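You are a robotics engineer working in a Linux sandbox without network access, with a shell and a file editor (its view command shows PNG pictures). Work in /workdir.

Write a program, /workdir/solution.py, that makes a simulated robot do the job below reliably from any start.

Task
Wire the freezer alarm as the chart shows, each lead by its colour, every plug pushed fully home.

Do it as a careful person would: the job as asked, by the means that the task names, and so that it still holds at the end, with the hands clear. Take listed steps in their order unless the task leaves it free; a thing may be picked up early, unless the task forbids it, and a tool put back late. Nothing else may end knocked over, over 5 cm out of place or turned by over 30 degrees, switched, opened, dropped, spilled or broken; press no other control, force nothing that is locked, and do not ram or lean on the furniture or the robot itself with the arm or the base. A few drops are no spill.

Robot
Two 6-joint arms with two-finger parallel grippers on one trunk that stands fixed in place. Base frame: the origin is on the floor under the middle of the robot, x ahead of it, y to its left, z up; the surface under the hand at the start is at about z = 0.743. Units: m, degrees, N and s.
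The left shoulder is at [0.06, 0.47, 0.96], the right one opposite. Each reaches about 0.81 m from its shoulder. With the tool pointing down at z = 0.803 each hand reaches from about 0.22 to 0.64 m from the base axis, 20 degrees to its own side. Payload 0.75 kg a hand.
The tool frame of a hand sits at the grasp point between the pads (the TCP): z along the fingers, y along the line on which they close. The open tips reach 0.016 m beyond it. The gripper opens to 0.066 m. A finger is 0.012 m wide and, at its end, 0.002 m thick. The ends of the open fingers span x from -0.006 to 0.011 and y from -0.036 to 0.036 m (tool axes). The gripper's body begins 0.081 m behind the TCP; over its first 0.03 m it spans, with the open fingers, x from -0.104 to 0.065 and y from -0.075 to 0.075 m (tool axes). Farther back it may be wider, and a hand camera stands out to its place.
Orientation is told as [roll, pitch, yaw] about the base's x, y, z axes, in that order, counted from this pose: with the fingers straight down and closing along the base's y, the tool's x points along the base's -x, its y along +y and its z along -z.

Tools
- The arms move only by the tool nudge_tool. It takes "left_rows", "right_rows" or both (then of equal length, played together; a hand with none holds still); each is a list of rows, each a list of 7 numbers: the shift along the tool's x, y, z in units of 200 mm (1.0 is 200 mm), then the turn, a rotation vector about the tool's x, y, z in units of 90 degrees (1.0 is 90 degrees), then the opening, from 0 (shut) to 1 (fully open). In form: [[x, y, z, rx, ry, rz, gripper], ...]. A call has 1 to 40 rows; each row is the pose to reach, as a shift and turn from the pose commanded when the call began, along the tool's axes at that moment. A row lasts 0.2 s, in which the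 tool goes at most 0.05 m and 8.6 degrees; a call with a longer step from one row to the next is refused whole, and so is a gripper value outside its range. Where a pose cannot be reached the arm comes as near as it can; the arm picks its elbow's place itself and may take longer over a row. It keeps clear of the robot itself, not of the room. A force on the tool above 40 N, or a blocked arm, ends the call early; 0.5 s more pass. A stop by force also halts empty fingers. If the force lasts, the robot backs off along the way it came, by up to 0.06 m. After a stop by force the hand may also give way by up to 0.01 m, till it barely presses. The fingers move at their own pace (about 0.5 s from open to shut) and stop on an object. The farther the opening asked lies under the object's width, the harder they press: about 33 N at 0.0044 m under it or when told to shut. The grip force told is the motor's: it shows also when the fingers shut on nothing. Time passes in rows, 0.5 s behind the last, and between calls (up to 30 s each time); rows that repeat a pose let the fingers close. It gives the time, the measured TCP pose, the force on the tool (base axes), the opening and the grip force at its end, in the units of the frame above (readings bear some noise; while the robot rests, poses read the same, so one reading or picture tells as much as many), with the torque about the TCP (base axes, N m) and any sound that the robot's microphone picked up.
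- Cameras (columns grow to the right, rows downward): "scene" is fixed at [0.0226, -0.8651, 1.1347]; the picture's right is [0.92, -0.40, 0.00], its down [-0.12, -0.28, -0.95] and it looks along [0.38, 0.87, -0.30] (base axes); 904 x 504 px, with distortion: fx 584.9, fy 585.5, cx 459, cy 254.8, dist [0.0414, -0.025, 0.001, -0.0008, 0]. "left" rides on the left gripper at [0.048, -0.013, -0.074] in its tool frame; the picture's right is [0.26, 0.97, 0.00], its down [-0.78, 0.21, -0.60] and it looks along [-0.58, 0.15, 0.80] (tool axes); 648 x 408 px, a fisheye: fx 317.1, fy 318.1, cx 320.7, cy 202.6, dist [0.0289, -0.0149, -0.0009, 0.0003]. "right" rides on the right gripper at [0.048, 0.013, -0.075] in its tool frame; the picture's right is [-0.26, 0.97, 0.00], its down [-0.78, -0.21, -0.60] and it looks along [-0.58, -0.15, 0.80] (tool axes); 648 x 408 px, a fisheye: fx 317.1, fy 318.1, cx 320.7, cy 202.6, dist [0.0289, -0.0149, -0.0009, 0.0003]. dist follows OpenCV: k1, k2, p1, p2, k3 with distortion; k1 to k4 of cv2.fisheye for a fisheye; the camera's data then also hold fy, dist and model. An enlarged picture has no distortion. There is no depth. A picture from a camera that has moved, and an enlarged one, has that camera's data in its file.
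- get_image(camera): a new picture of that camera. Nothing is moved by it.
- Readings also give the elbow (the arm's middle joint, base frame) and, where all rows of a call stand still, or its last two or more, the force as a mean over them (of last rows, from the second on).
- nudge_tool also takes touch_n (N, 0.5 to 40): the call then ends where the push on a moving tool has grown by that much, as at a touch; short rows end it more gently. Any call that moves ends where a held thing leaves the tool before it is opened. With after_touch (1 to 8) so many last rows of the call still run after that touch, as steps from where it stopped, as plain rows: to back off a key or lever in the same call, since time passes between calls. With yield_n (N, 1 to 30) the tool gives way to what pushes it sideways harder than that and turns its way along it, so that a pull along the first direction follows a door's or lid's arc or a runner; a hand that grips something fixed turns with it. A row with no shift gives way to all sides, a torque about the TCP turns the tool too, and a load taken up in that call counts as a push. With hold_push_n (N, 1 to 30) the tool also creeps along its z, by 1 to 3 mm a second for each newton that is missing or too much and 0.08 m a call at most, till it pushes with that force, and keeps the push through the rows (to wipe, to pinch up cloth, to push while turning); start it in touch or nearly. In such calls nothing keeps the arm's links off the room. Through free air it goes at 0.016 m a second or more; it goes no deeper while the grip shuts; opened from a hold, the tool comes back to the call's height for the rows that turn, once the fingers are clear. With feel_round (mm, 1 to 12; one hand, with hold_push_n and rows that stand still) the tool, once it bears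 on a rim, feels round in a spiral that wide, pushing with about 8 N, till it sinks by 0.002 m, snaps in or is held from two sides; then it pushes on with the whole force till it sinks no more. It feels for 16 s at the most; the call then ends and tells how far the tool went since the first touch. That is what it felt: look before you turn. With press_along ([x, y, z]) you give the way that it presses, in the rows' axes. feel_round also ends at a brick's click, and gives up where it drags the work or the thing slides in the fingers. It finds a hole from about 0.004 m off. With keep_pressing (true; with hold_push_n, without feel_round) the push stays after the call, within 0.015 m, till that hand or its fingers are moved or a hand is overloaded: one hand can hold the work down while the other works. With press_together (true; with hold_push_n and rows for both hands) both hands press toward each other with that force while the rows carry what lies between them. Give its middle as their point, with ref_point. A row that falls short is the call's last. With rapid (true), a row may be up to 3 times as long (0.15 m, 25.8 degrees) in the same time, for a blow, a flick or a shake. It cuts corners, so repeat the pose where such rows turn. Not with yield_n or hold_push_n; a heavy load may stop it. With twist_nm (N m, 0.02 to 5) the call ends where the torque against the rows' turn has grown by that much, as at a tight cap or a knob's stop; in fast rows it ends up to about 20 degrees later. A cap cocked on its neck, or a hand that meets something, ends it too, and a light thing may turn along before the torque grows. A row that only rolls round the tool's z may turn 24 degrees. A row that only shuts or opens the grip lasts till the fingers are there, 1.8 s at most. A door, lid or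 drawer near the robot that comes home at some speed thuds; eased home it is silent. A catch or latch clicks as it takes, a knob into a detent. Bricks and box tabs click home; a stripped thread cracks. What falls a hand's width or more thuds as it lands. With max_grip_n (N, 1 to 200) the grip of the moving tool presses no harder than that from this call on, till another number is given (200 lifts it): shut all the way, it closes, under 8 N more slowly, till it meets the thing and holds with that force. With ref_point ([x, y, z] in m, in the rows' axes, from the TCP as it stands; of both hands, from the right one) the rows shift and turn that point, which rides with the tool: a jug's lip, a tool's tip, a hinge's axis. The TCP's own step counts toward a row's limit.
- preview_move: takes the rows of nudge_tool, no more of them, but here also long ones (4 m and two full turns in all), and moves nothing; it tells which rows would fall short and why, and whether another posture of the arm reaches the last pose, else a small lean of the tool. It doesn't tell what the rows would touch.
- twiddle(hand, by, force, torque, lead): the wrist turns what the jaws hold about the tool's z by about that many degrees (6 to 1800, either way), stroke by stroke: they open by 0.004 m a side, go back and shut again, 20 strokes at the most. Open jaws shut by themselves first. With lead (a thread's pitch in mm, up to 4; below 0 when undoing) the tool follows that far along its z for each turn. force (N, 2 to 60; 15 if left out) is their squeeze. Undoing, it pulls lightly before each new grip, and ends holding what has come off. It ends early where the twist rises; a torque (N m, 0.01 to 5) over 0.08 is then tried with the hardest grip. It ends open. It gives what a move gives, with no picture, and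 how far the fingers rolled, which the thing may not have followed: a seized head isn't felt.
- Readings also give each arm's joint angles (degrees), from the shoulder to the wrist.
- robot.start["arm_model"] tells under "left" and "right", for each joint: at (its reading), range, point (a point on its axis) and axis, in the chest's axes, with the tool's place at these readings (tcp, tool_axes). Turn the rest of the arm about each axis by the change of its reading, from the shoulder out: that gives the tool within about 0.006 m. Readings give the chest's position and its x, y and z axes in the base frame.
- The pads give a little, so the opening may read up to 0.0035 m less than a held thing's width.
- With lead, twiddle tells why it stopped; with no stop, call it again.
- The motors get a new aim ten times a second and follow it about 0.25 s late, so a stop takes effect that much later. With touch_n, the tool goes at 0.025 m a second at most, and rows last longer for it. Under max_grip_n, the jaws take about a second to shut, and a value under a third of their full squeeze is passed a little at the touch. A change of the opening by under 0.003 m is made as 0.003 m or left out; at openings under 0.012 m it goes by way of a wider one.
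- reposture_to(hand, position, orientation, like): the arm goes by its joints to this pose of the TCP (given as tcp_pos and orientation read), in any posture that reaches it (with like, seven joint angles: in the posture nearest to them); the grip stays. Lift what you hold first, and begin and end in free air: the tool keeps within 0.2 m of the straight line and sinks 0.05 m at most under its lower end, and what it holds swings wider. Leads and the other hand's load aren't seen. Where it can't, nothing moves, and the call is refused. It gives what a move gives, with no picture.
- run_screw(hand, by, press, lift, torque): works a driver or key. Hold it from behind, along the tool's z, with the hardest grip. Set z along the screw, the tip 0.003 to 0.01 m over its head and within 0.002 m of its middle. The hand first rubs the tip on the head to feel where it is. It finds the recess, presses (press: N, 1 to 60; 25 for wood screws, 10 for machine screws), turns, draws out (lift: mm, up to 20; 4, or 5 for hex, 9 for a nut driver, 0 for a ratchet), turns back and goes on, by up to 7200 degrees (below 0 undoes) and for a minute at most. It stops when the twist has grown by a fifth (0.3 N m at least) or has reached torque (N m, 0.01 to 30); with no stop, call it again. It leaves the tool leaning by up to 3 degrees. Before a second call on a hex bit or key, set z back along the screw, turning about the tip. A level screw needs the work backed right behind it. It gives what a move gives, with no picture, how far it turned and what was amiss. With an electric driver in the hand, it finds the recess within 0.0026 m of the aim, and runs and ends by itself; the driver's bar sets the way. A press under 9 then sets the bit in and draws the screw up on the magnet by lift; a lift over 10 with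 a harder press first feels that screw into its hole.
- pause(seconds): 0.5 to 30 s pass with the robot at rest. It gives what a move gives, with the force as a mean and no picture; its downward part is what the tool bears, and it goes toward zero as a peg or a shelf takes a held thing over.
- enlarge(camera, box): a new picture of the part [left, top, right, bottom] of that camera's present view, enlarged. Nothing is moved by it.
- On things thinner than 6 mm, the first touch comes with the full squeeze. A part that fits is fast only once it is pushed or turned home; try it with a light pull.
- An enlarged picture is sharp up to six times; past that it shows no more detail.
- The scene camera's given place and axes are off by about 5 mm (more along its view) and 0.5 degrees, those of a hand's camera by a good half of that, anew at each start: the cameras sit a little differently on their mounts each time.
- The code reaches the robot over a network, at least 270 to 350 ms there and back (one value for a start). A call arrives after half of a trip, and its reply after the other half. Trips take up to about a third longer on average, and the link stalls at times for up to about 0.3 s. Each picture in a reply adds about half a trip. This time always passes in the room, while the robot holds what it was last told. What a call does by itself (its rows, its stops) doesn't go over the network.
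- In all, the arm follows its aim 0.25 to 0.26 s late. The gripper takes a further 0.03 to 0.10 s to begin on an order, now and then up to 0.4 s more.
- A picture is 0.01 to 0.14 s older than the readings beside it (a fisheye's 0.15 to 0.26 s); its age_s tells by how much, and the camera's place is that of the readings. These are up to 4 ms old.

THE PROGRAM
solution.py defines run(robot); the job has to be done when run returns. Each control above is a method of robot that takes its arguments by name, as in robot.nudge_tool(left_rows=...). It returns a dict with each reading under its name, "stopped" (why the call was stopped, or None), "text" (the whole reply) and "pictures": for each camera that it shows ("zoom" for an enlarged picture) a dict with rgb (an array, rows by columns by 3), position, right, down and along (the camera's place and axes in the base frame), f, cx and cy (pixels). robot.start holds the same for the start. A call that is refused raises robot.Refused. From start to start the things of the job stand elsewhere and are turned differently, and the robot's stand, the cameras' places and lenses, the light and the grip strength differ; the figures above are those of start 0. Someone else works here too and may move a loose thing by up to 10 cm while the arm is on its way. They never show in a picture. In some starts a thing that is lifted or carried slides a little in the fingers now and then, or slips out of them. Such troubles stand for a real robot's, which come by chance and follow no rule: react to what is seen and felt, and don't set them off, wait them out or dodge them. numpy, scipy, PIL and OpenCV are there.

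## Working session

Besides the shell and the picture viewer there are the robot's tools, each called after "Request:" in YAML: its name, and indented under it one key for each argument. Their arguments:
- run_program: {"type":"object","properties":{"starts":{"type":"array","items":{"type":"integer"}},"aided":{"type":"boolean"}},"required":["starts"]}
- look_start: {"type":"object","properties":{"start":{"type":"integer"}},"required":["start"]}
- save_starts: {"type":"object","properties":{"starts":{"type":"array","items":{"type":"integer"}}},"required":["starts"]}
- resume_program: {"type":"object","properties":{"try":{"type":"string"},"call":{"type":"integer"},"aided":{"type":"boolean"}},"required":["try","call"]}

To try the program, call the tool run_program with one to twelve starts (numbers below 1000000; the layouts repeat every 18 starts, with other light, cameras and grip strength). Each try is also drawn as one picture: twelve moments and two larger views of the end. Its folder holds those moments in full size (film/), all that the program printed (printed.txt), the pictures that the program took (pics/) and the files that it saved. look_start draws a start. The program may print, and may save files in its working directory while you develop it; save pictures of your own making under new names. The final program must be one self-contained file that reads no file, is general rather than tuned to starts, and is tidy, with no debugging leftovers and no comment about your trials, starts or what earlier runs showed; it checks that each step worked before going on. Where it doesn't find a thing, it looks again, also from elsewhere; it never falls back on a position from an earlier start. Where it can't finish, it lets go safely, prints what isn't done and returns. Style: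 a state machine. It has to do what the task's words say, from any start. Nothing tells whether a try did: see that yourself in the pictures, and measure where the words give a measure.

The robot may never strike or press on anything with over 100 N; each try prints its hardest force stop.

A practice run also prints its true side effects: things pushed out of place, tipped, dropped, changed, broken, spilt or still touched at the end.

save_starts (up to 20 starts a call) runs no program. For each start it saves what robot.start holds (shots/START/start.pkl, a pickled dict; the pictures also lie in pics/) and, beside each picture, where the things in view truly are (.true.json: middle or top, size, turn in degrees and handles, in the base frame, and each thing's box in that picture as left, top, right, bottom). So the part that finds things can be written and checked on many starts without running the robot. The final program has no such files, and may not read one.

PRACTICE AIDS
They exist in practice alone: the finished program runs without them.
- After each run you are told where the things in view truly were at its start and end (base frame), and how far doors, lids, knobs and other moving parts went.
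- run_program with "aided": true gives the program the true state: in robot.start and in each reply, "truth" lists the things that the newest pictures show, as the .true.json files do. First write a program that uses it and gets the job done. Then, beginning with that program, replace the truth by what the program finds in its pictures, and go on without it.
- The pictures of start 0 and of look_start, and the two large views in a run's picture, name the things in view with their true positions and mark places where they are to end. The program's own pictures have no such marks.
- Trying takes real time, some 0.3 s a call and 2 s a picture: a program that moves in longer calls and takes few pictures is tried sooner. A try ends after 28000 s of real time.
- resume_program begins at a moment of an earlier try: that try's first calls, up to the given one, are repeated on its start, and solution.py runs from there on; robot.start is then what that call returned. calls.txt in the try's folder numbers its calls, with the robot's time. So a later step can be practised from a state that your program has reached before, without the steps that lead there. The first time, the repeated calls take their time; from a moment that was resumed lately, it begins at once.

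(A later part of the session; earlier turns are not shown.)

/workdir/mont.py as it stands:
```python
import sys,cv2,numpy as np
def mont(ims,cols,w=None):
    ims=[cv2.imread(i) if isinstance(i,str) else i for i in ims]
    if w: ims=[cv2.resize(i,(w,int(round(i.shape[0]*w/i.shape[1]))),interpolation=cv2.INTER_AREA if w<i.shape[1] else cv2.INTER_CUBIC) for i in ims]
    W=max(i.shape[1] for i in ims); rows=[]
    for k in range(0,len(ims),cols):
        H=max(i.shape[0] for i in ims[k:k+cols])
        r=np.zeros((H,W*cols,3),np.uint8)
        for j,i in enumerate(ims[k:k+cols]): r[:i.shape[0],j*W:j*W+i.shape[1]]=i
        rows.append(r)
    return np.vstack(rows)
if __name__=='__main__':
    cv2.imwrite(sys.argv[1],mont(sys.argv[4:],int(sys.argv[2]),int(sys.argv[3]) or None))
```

Request:
run_program:
  starts: [1,6,7,12,14,17]
  aided: true

```text
start 1: the program ran to its end; ended at 93 s after 53 calls; force stops 0; side effects: none; picture: runs/015_start1/film.png
truly, at the start (base frame, m): green lead middle [0.375, -0.113, 0.739]; green plug middle [0.304, 0.131, 0.741], turned -163.0 degrees; green plug middle [0.429, -0.361, 0.741], turned 13.0 degrees; yellow lead middle [0.376, 0.101, 0.737]; yellow plug middle [0.352, 0.314, 0.741], turned 9.0 degrees; yellow plug middle [0.397, -0.112, 0.741], turned -174.0 degrees; purple lead middle [0.447, -0.026, 0.737]; purple plug middle [0.453, 0.228, 0.741], turned -1.0 degrees; purple plug middle [0.444, -0.28, 0.741], turned 179.0 degrees; orange lead middle [0.28, 0.132, 0.737]; orange plug middle [0.247, 0.434, 0.741], turned 6.0 degrees; orange plug middle [0.312, -0.17, 0.741], turned -174.0 degrees; red lead middle [0.339, -0.082, 0.737]; red plug middle [0.316, 0.162, 0.741], turned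 22.0 degrees; red plug middle [0.317, -0.332, 0.741], turned 175.0 degrees
truly, at the end (base frame, m): green lead middle [0.375, -0.113, 0.739]; green plug middle [0.304, 0.131, 0.741], turned -163.0 degrees; green plug middle [0.429, -0.361, 0.741], turned 13.0 degrees; yellow lead middle [0.376, 0.101, 0.737]; yellow plug middle [0.352, 0.314, 0.741], turned 9.0 degrees; yellow plug middle [0.397, -0.112, 0.741], turned -174.0 degrees; purple lead middle [0.447, -0.026, 0.737]; purple plug middle [0.453, 0.228, 0.741], turned -1.0 degrees; purple plug middle [0.444, -0.28, 0.741], turned 179.0 degrees; orange lead middle [0.28, 0.132, 0.737]; orange plug middle [0.247, 0.434, 0.741], turned 6.0 degrees; orange plug middle [0.312, -0.17, 0.741], turned -174.0 degrees; red lead middle [0.339, -0.082, 0.737]; red plug middle [0.316, 0.162, 0.741], turned 22.0 degrees; red plug middle [0.317, -0.332, 0.741], turned 175.0 degrees
.77  1.16  0.23 -0.69  0.21]
#30 calibration right [548.51 -30.88 783.4 ] 4.11 [ 0.3   0.07 -0.24 -0.06  0.06  0.01] [ 0.   -0.38  0.02 -0.91 -2.33  0.36] worst 0.90
#32 labels -360 support 0.94 moved [-0.19 -0.3   0.42 -0.05  0.33  0.03]
#32 calibration right [549.34 -30.71 785.3 ] 4.09 [ 0.68 -0.1  -0.51 -0.04  0.12  0.01] [ 0.   -0.32 -0.15 -0.97 -2.27  0.36] worst 0.80
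#34 labels -200 support 0.87 moved [-1.17 -0.1  -1.35 -0.07  0.52  0.08]
#34 calibration right [548.54 -29.57 785.79] 4.22 [ 0.71  0.27 -0.14  0.07  0.1  -0.  ] [ 0.   -0.67 -0.3  -0.65 -2.31 -0.01] worst 0.74
#37 labels -220 support 0.93 moved [ 1.03  0.9   0.06  0.28 -0.12 -0.  ]
#37 calibration right [548.88 -29.94 783.9 ] 3.99 [ 0.54 -0.04 -0.04  0.15  0.01  0.  ] [ 0.   -0.54 -0.15 -0.61 -2.36  0.19] worst 0.91
#39 labels -90 support 0.93 moved [-0.21 -0.12 -0.24  0.04 -0.2   0.04]
#39 calibration right [548.78 -29.97 783.78] 4.01 [ 0.35 -0.03 -0.26  0.14  0.04  0.  ] [ 0.   -0.41 -0.09 -0.62 -2.36  0.19] worst 1.04
#41 labels -330 support 0.80 moved [ 0.22  0.29 -0.12  0.06  0.79 -0.01]
#41 calibration right [548.8  -29.7  784.13] 4.07 [0.65 0.1  0.07 0.14 0.05 0.  ] [ 0.   -0.48 -0.19 -0.61 -2.32  0.11] worst 1.01
#41 STATE read_chart
#44 bars (np.float64(0.024249747632498347), ['green', 'yellow', 'purple', 'orange', 'red'])
#45 bars (np.float64(0.023996815085585883), ['green', 'yellow', 'purple', 'orange', 'red'])
#45 chart scores [0.87 0.89 0.87 0.93 0.9 ] [0.7  0.68 0.55 0.5  0.48]
#45 chart scores [0.88 0.94 0.93 0.89 0.83] [0.63 0.73 0.66 0.62 0.61]
The red lead joins the alarm's DC IN and the BATTERY box
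The orange lead joins the LAMP box and the alarm's LAMP
The yellow lead joins the WHITE FREEZER box and the alarm's B
The green lead joins the alarm's A and the BLACK FREEZER box
The purple lead joins the alarm's BELL and the BELL box
#45 STATE scan
#53 red (-208,202) 108deg s1.22; (-242,-285) -100deg s1.15; (-216,-649) 172deg s0.70;
#53 orange (-257,479) 92deg s1.17; (-234,-122) -84deg s1.16; (-130,-650) -4deg s1.04; (-308,-289) 76deg s0.98; (-306,273) -68deg s0.92; (-312,371) 92deg s0.90; (-238,-649) -180deg s0.89; (-182,-650) -172deg s0.73;
#53 yellow (-160,350) 92deg s1.20; (-147,-72) -92deg s1.18;
#53 green (-134,-321) -84deg s1.13; (-220,170) 100deg s1.13;
#53 purple (-111,-242) -92deg s1.17; (-66,258) 84deg s1.15;
#53 STATE choose
#53 JOB purple [-111.  -241.5] -92.00 -> the BELL box right tilt 24.00 roll 0.00 along -13.45 cost 7.67 
#53 STATE <lambda>
real 90 cpu 12

start 6: the program ran to its end; ended at 95 s after 53 calls; force stops 0; side effects: none; picture: runs/015_start6/film.png
truly, at the start (base frame, m): green lead middle [0.452, 0.012, 0.749]; green plug middle [0.449, 0.264, 0.753], turned -1.0 degrees; green plug middle [0.466, -0.239, 0.753], turned 177.0 degrees; yellow lead middle [0.381, 0.135, 0.749]; yellow plug middle [0.385, 0.349, 0.753], turned -6.0 degrees; yellow plug middle [0.388, -0.079, 0.753], turned -178.0 degrees; purple lead middle [0.427, -0.152, 0.751]; purple plug middle [0.497, 0.088, 0.753], turned -26.0 degrees; purple plug middle [0.386, -0.403, 0.753], turned 167.0 degrees; orange lead middle [0.325, 0.169, 0.749]; orange plug middle [0.397, 0.465, 0.753], turned -15.0 degrees; orange plug middle [0.254, -0.126, 0.753], turned 166.0 degrees; red lead middle [0.337, -0.046, 0.75]; red plug middle [0.274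, 0.193, 0.753], turned 32.0 degrees; red plug middle [0.354, -0.297, 0.753], turned -178.0 degrees; wiring chart middle [0.77, -0.085, 0.927], turned -95.0 degrees
truly, at the end (base frame, m): green lead middle [0.452, 0.012, 0.749]; green plug middle [0.449, 0.264, 0.753], turned -1.0 degrees; green plug middle [0.466, -0.239, 0.753], turned 177.0 degrees; yellow lead middle [0.381, 0.135, 0.749]; yellow plug middle [0.385, 0.349, 0.753], turned -6.0 degrees; yellow plug middle [0.388, -0.079, 0.753], turned -178.0 degrees; purple lead middle [0.427, -0.152, 0.751]; purple plug middle [0.497, 0.088, 0.753], turned -26.0 degrees; purple plug middle [0.386, -0.403, 0.753], turned 167.0 degrees; orange lead middle [0.325, 0.169, 0.749]; orange plug middle [0.397, 0.465, 0.753], turned -15.0 degrees; orange plug middle [0.254, -0.126, 0.753], turned 166.0 degrees; red lead middle [0.337, -0.046, 0.75]; red plug middle [0.274, 0.193, 0.753], turned 32.0 degrees; red plug middle [0.354, -0.297, 0.753], turned -178.0 degrees
abels -70 support 0.85 moved [ 0.61 -2.04 -2.93 -0.01 -1.55 -0.27]
#30 calibration right [520.56   2.1  793.12] -2.31 [-0.17 -0.29  0.17 -0.07  0.03  0.  ] [-0.01 -0.07  0.28  1.81  0.7   0.22] worst 1.44
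#32 labels -360 support 0.90 moved [-1.61 -1.84 -1.2  -0.19  0.45  0.15]
#32 calibration right [518.79   0.53 795.03] -2.47 [ 0.06 -0.04 -0.39 -0.02  0.05  0.  ] [-0.01 -0.5  -0.46  1.95  0.96  0.23] worst 1.62
#34 labels -200 support 0.78 moved [-1.34  0.53 -1.22 -0.54  0.3   0.16]
#34 calibration right [517.48   2.32 794.1 ] -2.31 [ 0.49  0.4  -0.62  0.04 -0.15 -0.  ] [-0.01 -0.5  -0.6   2.35  0.84 -0.07] worst 1.60
#37 labels -220 support 0.88 moved [ 0.95  1.69  1.43  0.47 -0.05 -0.  ]
#37 calibration right [518.16   2.56 792.38] -2.46 [ 0.67  0.37 -0.36  0.03 -0.25  0.  ] [-0.01 -0.32 -0.23  2.35  0.89  0.06] worst 1.68
#39 labels -90 support 0.89 moved [-0.21  0.11 -0.58  0.08 -0.34 -0.01]
#39 calibration right [518.01   2.52 792.02] -2.45 [ 0.43  0.26 -0.64 -0.   -0.19  0.  ] [-0.01 -0.09 -0.2   2.36  0.89  0.07] worst 1.77
#41 labels -330 support 0.74 moved [ 0.13 -0.74 -0.38 -0.13  1.1  -0.01]
#41 calibration right [517.27   2.18 792.37] -2.47 [ 0.37  0.44 -0.8   0.01 -0.26  0.  ] [-0.01 -0.46  0.08  2.41  0.87  0.05] worst 1.72
#41 STATE read_chart
#44 bars (np.float64(0.016103233184562936), ['green', 'yellow', 'purple', 'orange', 'red'])
#45 bars (np.float64(0.016342839967128136), ['green', 'yellow', 'purple', 'orange', 'red'])
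#45 chart scores [0.83 0.86 0.85 0.91 0.88] [0.69 0.67 0.54 0.5  0.46]
#45 chart scores [0.86 0.95 0.93 0.86 0.75] [0.62 0.73 0.66 0.63 0.6 ]
The red lead joins the alarm's DC IN and the BATTERY box
The orange lead joins the LAMP box and the alarm's LAMP
The yellow lead joins the WHITE FREEZER box and the alarm's B
The green lead joins the alarm's A and the BLACK FREEZER box
The purple lead joins the alarm's BELL and the BELL box
#45 STATE scan
#53 red (-265,183) 124deg s1.26; (-156,-300) -84deg s1.21;
#53 orange (-264,-134) -100deg s1.25; (-312,297) 100deg s1.23; (-156,464) 76deg s1.14; (-238,-649) -180deg s1.09; (-308,-286) 60deg s0.96; (-162,-650) -4deg s0.88; (-310,-585) -100deg s0.87;
#53 yellow (-162,343) 84deg s1.20; (-132,-78) -84deg s1.17;
#53 green (-93,263) 92deg s1.18; (-44,-234) -92deg s1.16;
#53 purple (-116,-402) -100deg s1.15; (-35,90) 68deg s1.12;
#53 STATE choose
#53 JOB purple [-35.   89.5] 68.00 -> the alarm's BELL left tilt 18.00 roll -24.00 along -14.31 cost 36.71 
#53 STATE <lambda>
real 92 cpu 11

start 7: the program ran to its end; ended at 95 s after 53 calls; force stops 0; side effects: none; picture: runs/015_start7/film.png
truly, at the start (base frame, m): green lead middle [0.386, -0.176, 0.738]; green plug middle [0.403, 0.077, 0.742], turned -4.0 degrees; green plug middle [0.371, -0.43, 0.742], turned 176.0 degrees; yellow lead middle [0.416, 0.108, 0.738]; yellow plug middle [0.432, 0.321, 0.742], turned -4.0 degrees; yellow plug middle [0.401, -0.105, 0.742], turned 176.0 degrees; purple lead middle [0.439, -0.057, 0.738]; purple plug middle [0.491, 0.192, 0.742], turned -12.0 degrees; purple plug middle [0.389, -0.306, 0.742], turned 168.0 degrees; orange lead middle [0.371, 0.172, 0.738]; orange plug middle [0.429, 0.467, 0.742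], turned -12.0 degrees; orange plug middle [0.292, -0.118, 0.742], turned 171.0 degrees; red lead middle [0.369, 0.003, 0.739]; red plug middle [0.335, 0.245, 0.742], turned 26.0 degrees; red plug middle [0.355, -0.247, 0.742], turned -178.0 degrees
truly, at the end (base frame, m): green lead middle [0.386, -0.176, 0.738]; green plug middle [0.403, 0.077, 0.742], turned -4.0 degrees; green plug middle [0.371, -0.43, 0.742], turned 176.0 degrees; yellow lead middle [0.416, 0.108, 0.738]; yellow plug middle [0.432, 0.321, 0.742], turned -4.0 degrees; yellow plug middle [0.401, -0.105, 0.742], turned 176.0 degrees; purple lead middle [0.439, -0.057, 0.738]; purple plug middle [0.491, 0.192, 0.742], turned -12.0 degrees; purple plug middle [0.389, -0.306, 0.742], turned 168.0 degrees; orange lead middle [0.371, 0.172, 0.738]; orange plug middle [0.429, 0.467, 0.742], turned -12.0 degrees; orange plug middle [0.292, -0.118, 0.742], turned 171.0 degrees; red lead middle [0.369, 0.003, 0.739]; red plug middle [0.335, 0.245, 0.742], turned 26.0 degrees; red plug middle [0.355, -0.247, 0.742], turned -178.0 degrees
.09]
#30 calibration right [533.16 -43.56 784.1 ] -6.73 [ 0.44  0.34 -0.18 -0.07  0.07  0.06] [ 0.01 -0.32  0.14  0.35 -1.09  3.43] worst 0.78
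#32 labels -360 support 0.94 moved [-0.29 -0.65 -0.48 -0.07  0.26  0.08]
#32 calibration right [532.83 -44.36 784.87] -6.74 [ 0.56  0.2  -0.3  -0.1   0.09  0.06] [ 0.01 -0.51 -0.11  0.33 -0.98  3.46] worst 0.75
#34 labels -200 support 0.84 moved [-3.17  0.54 -2.31 -0.24  0.55  0.37]
#34 calibration right [531.85 -42.45 783.5 ] -6.74 [ 0.69  0.33  0.06  0.2  -0.08  0.05] [ 0.01 -0.74 -0.14  0.94 -1.22  3.08] worst 1.05
#37 labels -220 support 0.93 moved [0.44 0.77 0.33 0.34 0.16 0.03]
#37 calibration right [532.06 -42.85 782.55] -6.87 [ 0.71  0.12  0.04  0.2  -0.15  0.06] [ 0.01 -0.62  0.04  0.92 -1.23  3.24] worst 1.00
#39 labels -90 support 0.94 moved [-0.2  -0.32  0.04  0.04 -0.15  0.07]
#39 calibration right [531.87 -42.89 782.68] -6.87 [ 0.49  0.23 -0.22  0.21 -0.15  0.06] [ 0.01 -0.61  0.1   0.93 -1.23  3.25] worst 1.11
#41 labels -330 support 0.79 moved [-0.62 -0.38 -0.32 -0.06  0.76  0.06]
#41 calibration right [531.72 -43.31 782.83] -6.96 [ 0.03  0.19 -0.61  0.25 -0.21  0.06] [ 0.01 -0.76  0.24  0.94 -1.31  3.33] worst 1.12
#41 STATE read_chart
#44 bars (np.float64(0.024378631286305283), ['green', 'yellow', 'purple', 'orange', 'red'])
#45 bars (np.float64(0.02405579016674834), ['green', 'yellow', 'purple', 'orange', 'red'])
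#45 chart scores [0.85 0.87 0.86 0.91 0.91] [0.7  0.67 0.54 0.49 0.47]
#45 chart scores [0.87 0.93 0.94 0.88 0.83] [0.63 0.73 0.66 0.62 0.61]
The red lead joins the alarm's DC IN and the BATTERY box
The orange lead joins the LAMP box and the alarm's LAMP
The yellow lead joins the WHITE FREEZER box and the alarm's B
The green lead joins the alarm's A and the BLACK FREEZER box
The purple lead joins the alarm's BELL and the BELL box
#45 STATE scan
#53 red (-232,262) 124deg s1.25; (-150,-222) -84deg s1.16; (-309,-292) 100deg s0.96; (-223,-649) 4deg s0.64;
#53 orange (-229,-100) -92deg s1.21; (-168,494) 84deg s1.14; (-136,-649) 4deg s1.03; (-306,274) -68deg s0.96; (-310,376) 84deg s0.86; (-196,-649) 4deg s0.80; (-239,-649) -180deg s0.71;
#53 yellow (-145,348) 92deg s1.20; (-122,-73) -84deg s1.14; (-132,-14) -92deg s0.71;
#53 green (-141,100) 92deg s1.19; (-109,-398) -84deg s1.14;
#53 purple (-108,-274) -92deg s1.17; (-68,228) 84deg s1.16;
#53 STATE choose
#53 JOB purple [-108.  -273.5] -92.00 -> the BELL box right tilt 24.00 roll 0.00 along -13.45 cost 13.03 
#53 STATE <lambda>
real 88 cpu 12

start 12: the program ran to its end; ended at 81 s after 48 calls; force stops 0; side effects: none; picture: runs/015_start12/film.png
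truly, at the start (base frame, m): green lead middle [0.288, -0.28, 0.742]; green plug middle [0.339, -0.031, 0.745], turned -11.0 degrees; green plug middle [0.238, -0.529, 0.745], turned 169.0 degrees; yellow lead middle [0.471, 0.076, 0.742]; yellow plug middle [0.531, 0.281, 0.745], turned -16.0 degrees; yellow plug middle [0.405, -0.128, 0.745], turned 160.0 degrees; purple lead middle [0.475, -0.246, 0.742]; purple plug middle [0.484, 0.007, 0.745], turned -2.0 degrees; purple plug middle [0.467, -0.5, 0.745], turned 178.0 degrees; orange lead middle [0.426, 0.046, 0.741]; orange plug middle [0.438, 0.35, 0.745], turned -2.0 degrees; orange plug middle [0.415, -0.258, 0.745], turned 178.0 degrees; red lead middle [0.399, -0.285, 0.742]; red plug middle [0.389, -0.033, 0.745], turned 2.0 degrees; red plug middle [0.409, -0.536, 0.745], turned -178.0 degrees
truly, at the end (base frame, m): green lead middle [0.288, -0.28, 0.742]; green plug middle [0.339, -0.031, 0.745], turned -11.0 degrees; green plug middle [0.238, -0.529, 0.745], turned 169.0 degrees; yellow lead middle [0.471, 0.076, 0.742]; yellow plug middle [0.531, 0.281, 0.745], turned -16.0 degrees; yellow plug middle [0.405, -0.128, 0.745], turned 160.0 degrees; purple lead middle [0.475, -0.246, 0.742]; purple plug middle [0.484, 0.007, 0.745], turned -2.0 degrees; purple plug middle [0.467, -0.5, 0.745], turned 178.0 degrees; orange lead middle [0.426, 0.046, 0.741]; orange plug middle [0.438, 0.35, 0.745], turned -2.0 degrees; orange plug middle [0.415, -0.258, 0.745], turned 178.0 degrees; red lead middle [0.399, -0.285, 0.742]; red plug middle [0.389, -0.033, 0.745], turned 2.0 degrees; red plug middle [0.409, -0.536, 0.745], turned -178.0 degrees
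6.05 -0.37  2.28  0.39 -0.97 -0.1 ]
#25 calibration right [ 539.7  -167.13  784.83] -6.34 [ 0.3   0.42 -0.14  0.02  0.02  0.05] [-0.01 -0.23  0.13 -1.82  0.32  3.02] worst 0.52
#27 labels -360 support 0.96 moved [-1.32 -0.6  -0.65 -0.01  0.46  0.05]
#27 calibration right [ 539.67 -167.32  786.42] -6.38 [ 0.62  0.54 -0.58 -0.    0.06  0.05] [-0.   -0.3  -0.47 -1.88  0.43  3.07] worst 0.55
#29 labels -200 support 0.90 moved [-0.49 -1.51 -0.92 -0.29  0.09 -0.23]
#29 calibration right [ 538.88 -167.28  786.9 ] -6.38 [ 0.73  0.62 -0.57 -0.05 -0.01  0.05] [-0.01 -0.52 -0.37 -1.67  0.66  2.85] worst 0.69
#32 labels -220 support 0.93 moved [1.14 0.64 0.34 0.37 0.07 0.06]
#32 calibration right [ 539.3  -167.7   786.26] -6.58 [ 0.65  0.22 -0.86  0.03 -0.13  0.05] [-0.   -0.39 -0.29 -1.64  0.66  3.03] worst 0.69
#34 labels -90 support 0.95 moved [-0.38  0.43  0.16  0.16 -0.06  0.13]
#34 calibration right [ 538.74 -167.6   786.42] -6.53 [ 0.33  0.3  -1.27  0.02 -0.15  0.05] [-0.   -0.49 -0.23 -1.63  0.64  2.99] worst 0.78
#36 labels -330 support 0.82 moved [-0.12  0.04 -0.26 -0.05  0.57  0.08]
#36 calibration right [ 538.68 -167.52  786.25] -6.53 [ 0.3   0.33 -1.27  0.03 -0.19  0.05] [-0.   -0.48 -0.23 -1.61  0.6   3.  ] worst 0.78
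#36 STATE read_chart
#39 bars (np.float64(0.037969656403011115), ['green', 'yellow', 'purple', 'orange', 'red'])
#40 bars (np.float64(0.038316331691144324), ['green', 'yellow', 'purple', 'orange', 'red'])
#40 chart scores [0.83 0.87 0.86 0.93 0.88] [0.71 0.68 0.54 0.5  0.47]
#40 chart scores [0.86 0.95 0.96 0.86 0.77] [0.63 0.72 0.65 0.63 0.62]
The red lead joins the alarm's DC IN and the BATTERY box
The orange lead joins the LAMP box and the alarm's LAMP
The yellow lead joins the WHITE FREEZER box and the alarm's B
The green lead joins the alarm's A and the BLACK FREEZER box
The purple lead joins the alarm's BELL and the BELL box
#40 STATE scan
#48 red (-164,110) 100deg s1.13; (-86,-386) -84deg s1.10; (-238,-649) -180deg s1.02; (-307,-288) 68deg s0.98;
#48 orange (-312,283) 100deg s1.24; (-112,-106) -84deg s1.17; (-156,498) 92deg s1.13; (-132,-649) 4deg s0.98; (-174,-650) -180deg s0.94; (-312,359) -84deg s0.89;
#48 yellow (-136,20) -108deg s1.14; (-55,441) 76deg s1.12;
#48 green (-214,105) 84deg s1.16; (-257,-395) -92deg s1.16;
#48 purple (-32,-342) -84deg s1.15; (-72,160) 92deg s1.15;
#48 STATE choose
#48 JOB purple [ -32. -342.] -84.00 -> the BELL box right tilt 18.00 roll 16.00 along -14.05 cost 24.52 
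#48 STATE <lambda>
real 81 cpu 11

start 14: the program ran to its end; ended at 84 s after 49 calls; force stops 0; side effects: none; picture: runs/015_start14/film.png
truly, at the start (base frame, m): green lead middle [0.289, -0.192, 0.735]; green plug middle [0.302, 0.061, 0.738], turned -3.0 degrees; green plug middle [0.278, -0.446, 0.738], turned 177.0 degrees; yellow lead middle [0.357, -0.081, 0.735]; yellow plug middle [0.34, 0.132, 0.738], turned 5.0 degrees; yellow plug middle [0.375, -0.294, 0.738], turned -177.0 degrees; purple lead middle [0.413, -0.296, 0.735]; purple plug middle [0.464, -0.048, 0.738], turned -10.0 degrees; purple plug middle [0.364, -0.546, 0.738], turned 169.0 degrees; orange lead middle [0.345, -0.028, 0.735]; orange plug middle [0.431, 0.261, 0.738], turned -16.0 degrees; orange plug middle [0.261, -0.318, 0.738], turned 166.0 degrees; red lead middle [0.355, -0.292, 0.735]; red plug middle [0.485, -0.098, 0.744], turned -59.0 degrees; red plug middle [0.317, -0.534, 0.738], turned 176.0 degrees; wiring chart middle [0.738, -0.061, 0.913], turned -87.0 degrees
truly, at the end (base frame, m): green lead middle [0.289, -0.192, 0.735]; green plug middle [0.302, 0.061, 0.738], turned -3.0 degrees; green plug middle [0.278, -0.446, 0.738], turned 177.0 degrees; yellow lead middle [0.357, -0.081, 0.735]; yellow plug middle [0.34, 0.132, 0.738], turned 5.0 degrees; yellow plug middle [0.375, -0.294, 0.738], turned -177.0 degrees; purple lead middle [0.413, -0.296, 0.735]; purple plug middle [0.464, -0.048, 0.738], turned -10.0 degrees; purple plug middle [0.364, -0.546, 0.738], turned 169.0 degrees; orange lead middle [0.345, -0.028, 0.735]; orange plug middle [0.431, 0.261, 0.738], turned -16.0 degrees; orange plug middle [0.261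, -0.318, 0.738], turned 166.0 degrees; red lead middle [0.355, -0.292, 0.735]; red plug middle [0.485, -0.098, 0.744], turned -59.0 degrees; red plug middle [0.317, -0.534, 0.738], turned 176.0 degrees
    0.01] [ 0.   -0.26 -0.28  0.74 -0.85  0.3 ] worst 0.05
#25 labels -70 support 0.92 moved [-1.16  2.42 -1.09  0.17 -0.68  0.19]
#25 calibration right [ 503.59 -144.25  777.43] -3.27 [ 0.43  0.19 -0.37 -0.03  0.06 -0.  ] [-0.   -0.44  0.48  1.13 -1.43  0.02] worst 0.67
#27 labels -360 support 0.96 moved [-0.39  0.02  0.12 -0.04  0.29  0.07]
#27 calibration right [ 503.87 -143.9   778.56] -3.25 [ 0.62  0.39 -0.41 -0.05  0.11 -0.  ] [-0.   -0.49  0.37  1.08 -1.36  0.01] worst 0.59
#30 labels -200 support 0.80 moved [-1.55 -2.65 -2.03 -0.66  0.42 -0.21]
#30 calibration right [ 502.57 -143.74  779.36] -3.24 [ 0.93  0.56 -0.54 -0.02 -0.07 -0.01] [-0.   -0.8   0.43  1.55 -0.99 -0.4 ] worst 0.61
#33 labels -220 support 0.93 moved [-0.09  0.38 -0.37  0.2   0.07  0.01]
#33 calibration right [ 502.46 -143.88  778.92] -3.27 [ 1.07  0.45 -0.58 -0.02 -0.08 -0.01] [-0.   -0.74  0.36  1.53 -0.99 -0.34] worst 0.62
#35 labels -90 support 0.95 moved [-0.01 -1.1  -0.03 -0.04 -0.19 -0.02]
#35 calibration right [ 503.08 -143.81  778.86] -3.28 [ 1.06  0.54 -0.4  -0.   -0.02 -0.01] [-0.   -0.51  0.23  1.52 -0.97 -0.33] worst 1.84
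#37 labels -330 support 0.83 moved [-0.09 -0.23  0.31 -0.12  0.56  0.03]
#37 calibration right [ 503.02 -143.86  778.92] -3.27 [ 0.93  0.57 -0.51  0.01 -0.06 -0.01] [-0.   -0.54  0.27  1.53 -1.   -0.33] worst 1.85
#37 STATE read_chart
#40 bars (np.float64(0.04206190084241602), ['green', 'yellow', 'purple', 'orange', 'red'])
#41 bars (np.float64(0.041559861200761626), ['green', 'yellow', 'purple', 'orange', 'red'])
#41 chart scores [0.84 0.86 0.84 0.92 0.89] [0.7  0.66 0.54 0.5  0.47]
#41 chart scores [0.86 0.94 0.94 0.85 0.79] [0.62 0.72 0.67 0.64 0.6 ]
The red lead joins the alarm's DC IN and the BATTERY box
The orange lead joins the LAMP box and the alarm's LAMP
The yellow lead joins the WHITE FREEZER box and the alarm's B
The green lead joins the alarm's A and the BLACK FREEZER box
The purple lead joins the alarm's BELL and the BELL box
#41 STATE scan
#49 red (-162,-396) -92deg s1.16; (-7,62) 44deg s1.02;
#49 orange (-231,-182) -100deg s1.26; (-312,286) 100deg s1.24; (-98,403) 76deg s1.15; (-318,-605) 116deg s0.94;
#49 yellow (-183,264) 100deg s1.23; (-118,-151) -84deg s1.19;
#49 green (-216,192) 92deg s1.24; (-206,-308) -92deg s1.20;
#49 purple (-114,-402) -100deg s1.16; (-46,92) 84deg s1.14;
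#49 STATE choose
#49 JOB red [-161.5 -396. ] -92.00 -> the BATTERY box right tilt 30.00 roll 0.00 along -13.48 cost 12.55 
#49 STATE <lambda>
real 81 cpu 10

start 17: the program ran to its end; ended at 95 s after 53 calls; force stops 0; side effects: none; picture: runs/015_start17/film.png
truly, at the start (base frame, m): green lead middle [0.283, -0.16, 0.747]; green plug middle [0.264, 0.093, 0.751], turned 5.0 degrees; green plug middle [0.304, -0.413, 0.751], turned -175.0 degrees; yellow lead middle [0.356, 0.098, 0.747]; yellow plug middle [0.346, 0.312, 0.751], turned 3.0 degrees; yellow plug middle [0.367, -0.116, 0.751], turned -177.0 degrees; purple lead middle [0.388, -0.033, 0.747]; purple plug middle [0.377, 0.221, 0.751], turned 3.0 degrees; purple plug middle [0.402, -0.286, 0.751], turned -177.0 degrees; orange lead middle [0.286, 0.061, 0.747]; orange plug middle [0.304, 0.364, 0.751], turned 1.0 degrees; orange plug middle [0.275, -0.241, 0.751], turned 175.0 degrees; red lead middle [0.31, -0.019, 0.748]; red plug middle [0.255, 0.226, 0.751], turned 7.0 degrees; red plug middle [0.36, -0.265, 0.751], turned -173.0 degrees; wiring chart middle [0.699, -0.014, 0.926], turned -84.0 degrees
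truly, at the end (base frame, m): green lead middle [0.283, -0.16, 0.747]; green plug middle [0.264, 0.093, 0.751], turned 5.0 degrees; green plug middle [0.304, -0.413, 0.751], turned -175.0 degrees; yellow lead middle [0.356, 0.098, 0.747]; yellow plug middle [0.346, 0.312, 0.751], turned 3.0 degrees; yellow plug middle [0.367, -0.116, 0.751], turned -177.0 degrees; purple lead middle [0.388, -0.033, 0.747]; purple plug middle [0.377, 0.221, 0.751], turned 3.0 degrees; purple plug middle [0.402, -0.286, 0.751], turned -177.0 degrees; orange lead middle [0.286, 0.061, 0.747]; orange plug middle [0.304, 0.364, 0.751], turned 1.0 degrees; orange plug middle [0.275, -0.241, 0.751], turned 175.0 degrees; red lead middle [0.31, -0.019, 0.748]; red plug middle [0.255, 0.226, 0.751], turned 7.0 degrees; red plug middle [0.36, -0.265, 0.751], turned -173.0 degrees
.33
#30 labels -70 support 0.95 moved [-1.1   0.18 -2.65  0.08 -0.39 -0.13]
#30 calibration right [471.     9.46 787.42] 6.19 [ 0.11 -0.08 -0.07 -0.06  0.12 -0.01] [ 0.   -0.1   0.54  2.71  1.44 -0.31] worst 0.27
#32 labels -360 support 0.96 moved [ 0.22  0.9   0.56  0.02 -0.19  0.14]
#32 calibration right [470.75  11.39 788.35] 6.33 [-0.02  0.54  0.09 -0.05  0.12 -0.01] [-0.   -0.02  0.41  3.    1.69 -0.68] worst 0.32
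#34 labels -200 support 0.91 moved [-1.88 -2.67 -2.51 -0.61  0.37 -0.35]
#34 calibration right [469.4   12.01 790.55] 6.40 [ 0.19  0.62  0.03  0.01 -0.04 -0.03] [-0.   -0.4   0.06  3.61  2.17 -1.3 ] worst 0.46
#37 labels -220 support 0.92 moved [ 0.61  0.1  -0.2   0.19 -0.02  0.08]
#37 calibration right [469.56  11.62 790.13] 6.28 [ 0.27  0.46 -0.22  0.06 -0.09 -0.02] [-0.   -0.31  0.05  3.6   2.22 -1.19] worst 0.55
#39 labels -90 support 0.96 moved [-0.26  0.17 -0.1   0.07 -0.09  0.04]
#39 calibration right [469.3   11.56 790.24] 6.30 [ 0.08  0.45 -0.51  0.05 -0.08 -0.02] [-0.   -0.29  0.11  3.6   2.22 -1.2 ] worst 0.52
#41 labels -330 support 0.88 moved [ 0.16  0.12  0.15  0.05  0.26 -0.07]
#41 calibration right [469.34  11.69 790.63] 6.34 [ 0.25  0.53 -0.35  0.05 -0.06 -0.02] [-0.   -0.36  0.07  3.59  2.25 -1.25] worst 0.56
#41 STATE read_chart
#44 bars (np.float64(0.031581534051068706), ['green', 'yellow', 'purple', 'orange', 'red'])
#45 bars (np.float64(0.03185900889456889), ['green', 'yellow', 'purple', 'orange', 'red'])
#45 chart scores [0.81 0.84 0.83 0.9  0.9 ] [0.7  0.66 0.54 0.5  0.46]
#45 chart scores [0.86 0.94 0.96 0.85 0.8 ] [0.62 0.72 0.66 0.63 0.61]
The red lead joins the alarm's DC IN and the BATTERY box
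The orange lead joins the LAMP box and the alarm's LAMP
The yellow lead joins the WHITE FREEZER box and the alarm's B
The green lead joins the alarm's A and the BLACK FREEZER box
The purple lead joins the alarm's BELL and the BELL box
#45 STATE scan
#53 red (-208,244) 92deg s1.24; (-152,-254) -92deg s1.16; (-205,118) -84deg s0.84;
#53 orange (-232,-218) -100deg s1.25; (-146,374) 84deg s1.18; (-326,-571) 92deg s1.06; (-308,-282) 60deg s0.96; (-314,-488) -84deg s0.92; (-126,-649) -180deg s0.63;
#53 yellow (-130,-104) -92deg s1.18; (-110,317) 84deg s1.18;
#53 green (-220,-393) -92deg s1.19; (-214,106) 92deg s1.17;
#53 purple (-110,-276) -92deg s1.19; (-86,223) 84deg s1.16;
#53 STATE choose
#53 JOB purple [-109.5 -275.5] -92.00 -> the BELL box right tilt 30.00 roll 0.00 along -13.48 cost 8.04 
#53 STATE <lambda>
real 89 cpu 11
```

```bash
cd /workdir; R=runs/015_start6; grep -E "labels|fingers" $R/printed.txt | cut -c1-100 | head -9; python3 mont.py tmp/a.png 3 648 $R/fit_00{41,34,30}_L.jpg
```

```text
#8 fingers 1.00 [-1.09 -3.78  4.33  0.09  0.01 -0.2 ]
#10 labels 250 support 0.95 moved [-12.93  -4.3    2.25   2.39   0.15  -0.38]
#12 labels 70 support 0.94 moved [-6.79 -1.75 -2.46  0.26  0.38 -0.05]
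#14 labels 360 support 0.92 moved [ 1.23  1.73 -0.71 -0.62  0.51 -0.46]
#16 labels 200 support 0.86 moved [-0.17 -1.64  1.03  0.02  0.35 -0.19]
#19 labels 220 support 0.81 moved [-0.21 -1.65  2.22  0.65 -0.67  0.15]
#21 labels 90 support 0.92 moved [-0.12 -0.27  0.03  0.08 -0.2   0.11]
#23 labels 330 support 0.64 moved [ 2.28 -0.96 -2.81  0.69  1.22  0.55]
#26 fingers 1.00 [-3.75  1.59  2.99  0.11  0.09  0.08]
```

View /workdir/tmp/a.png

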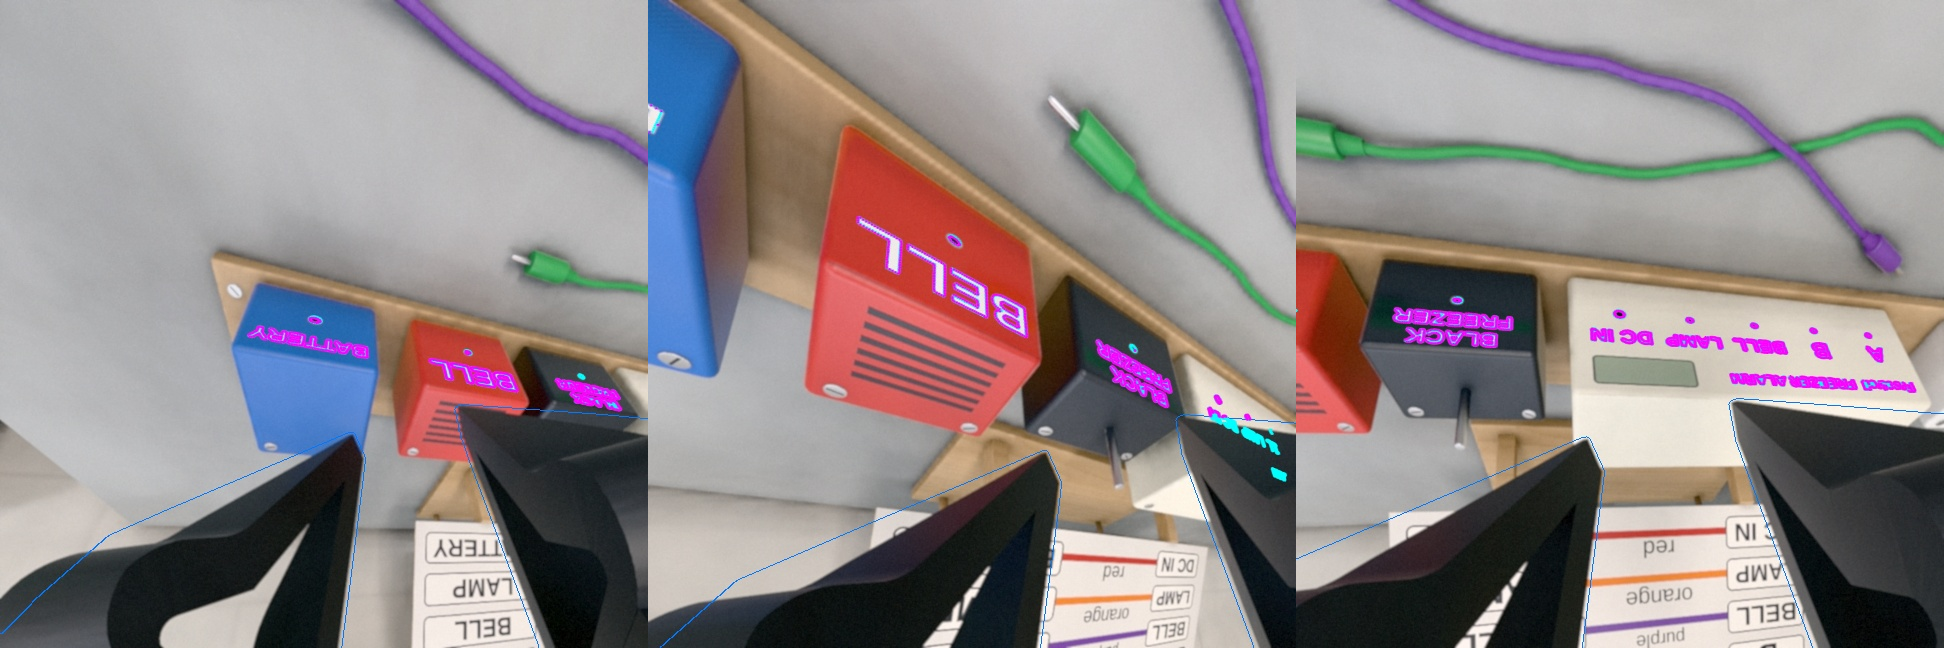

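View /workdir/runs/015_start6/fit_0053_table.jpg

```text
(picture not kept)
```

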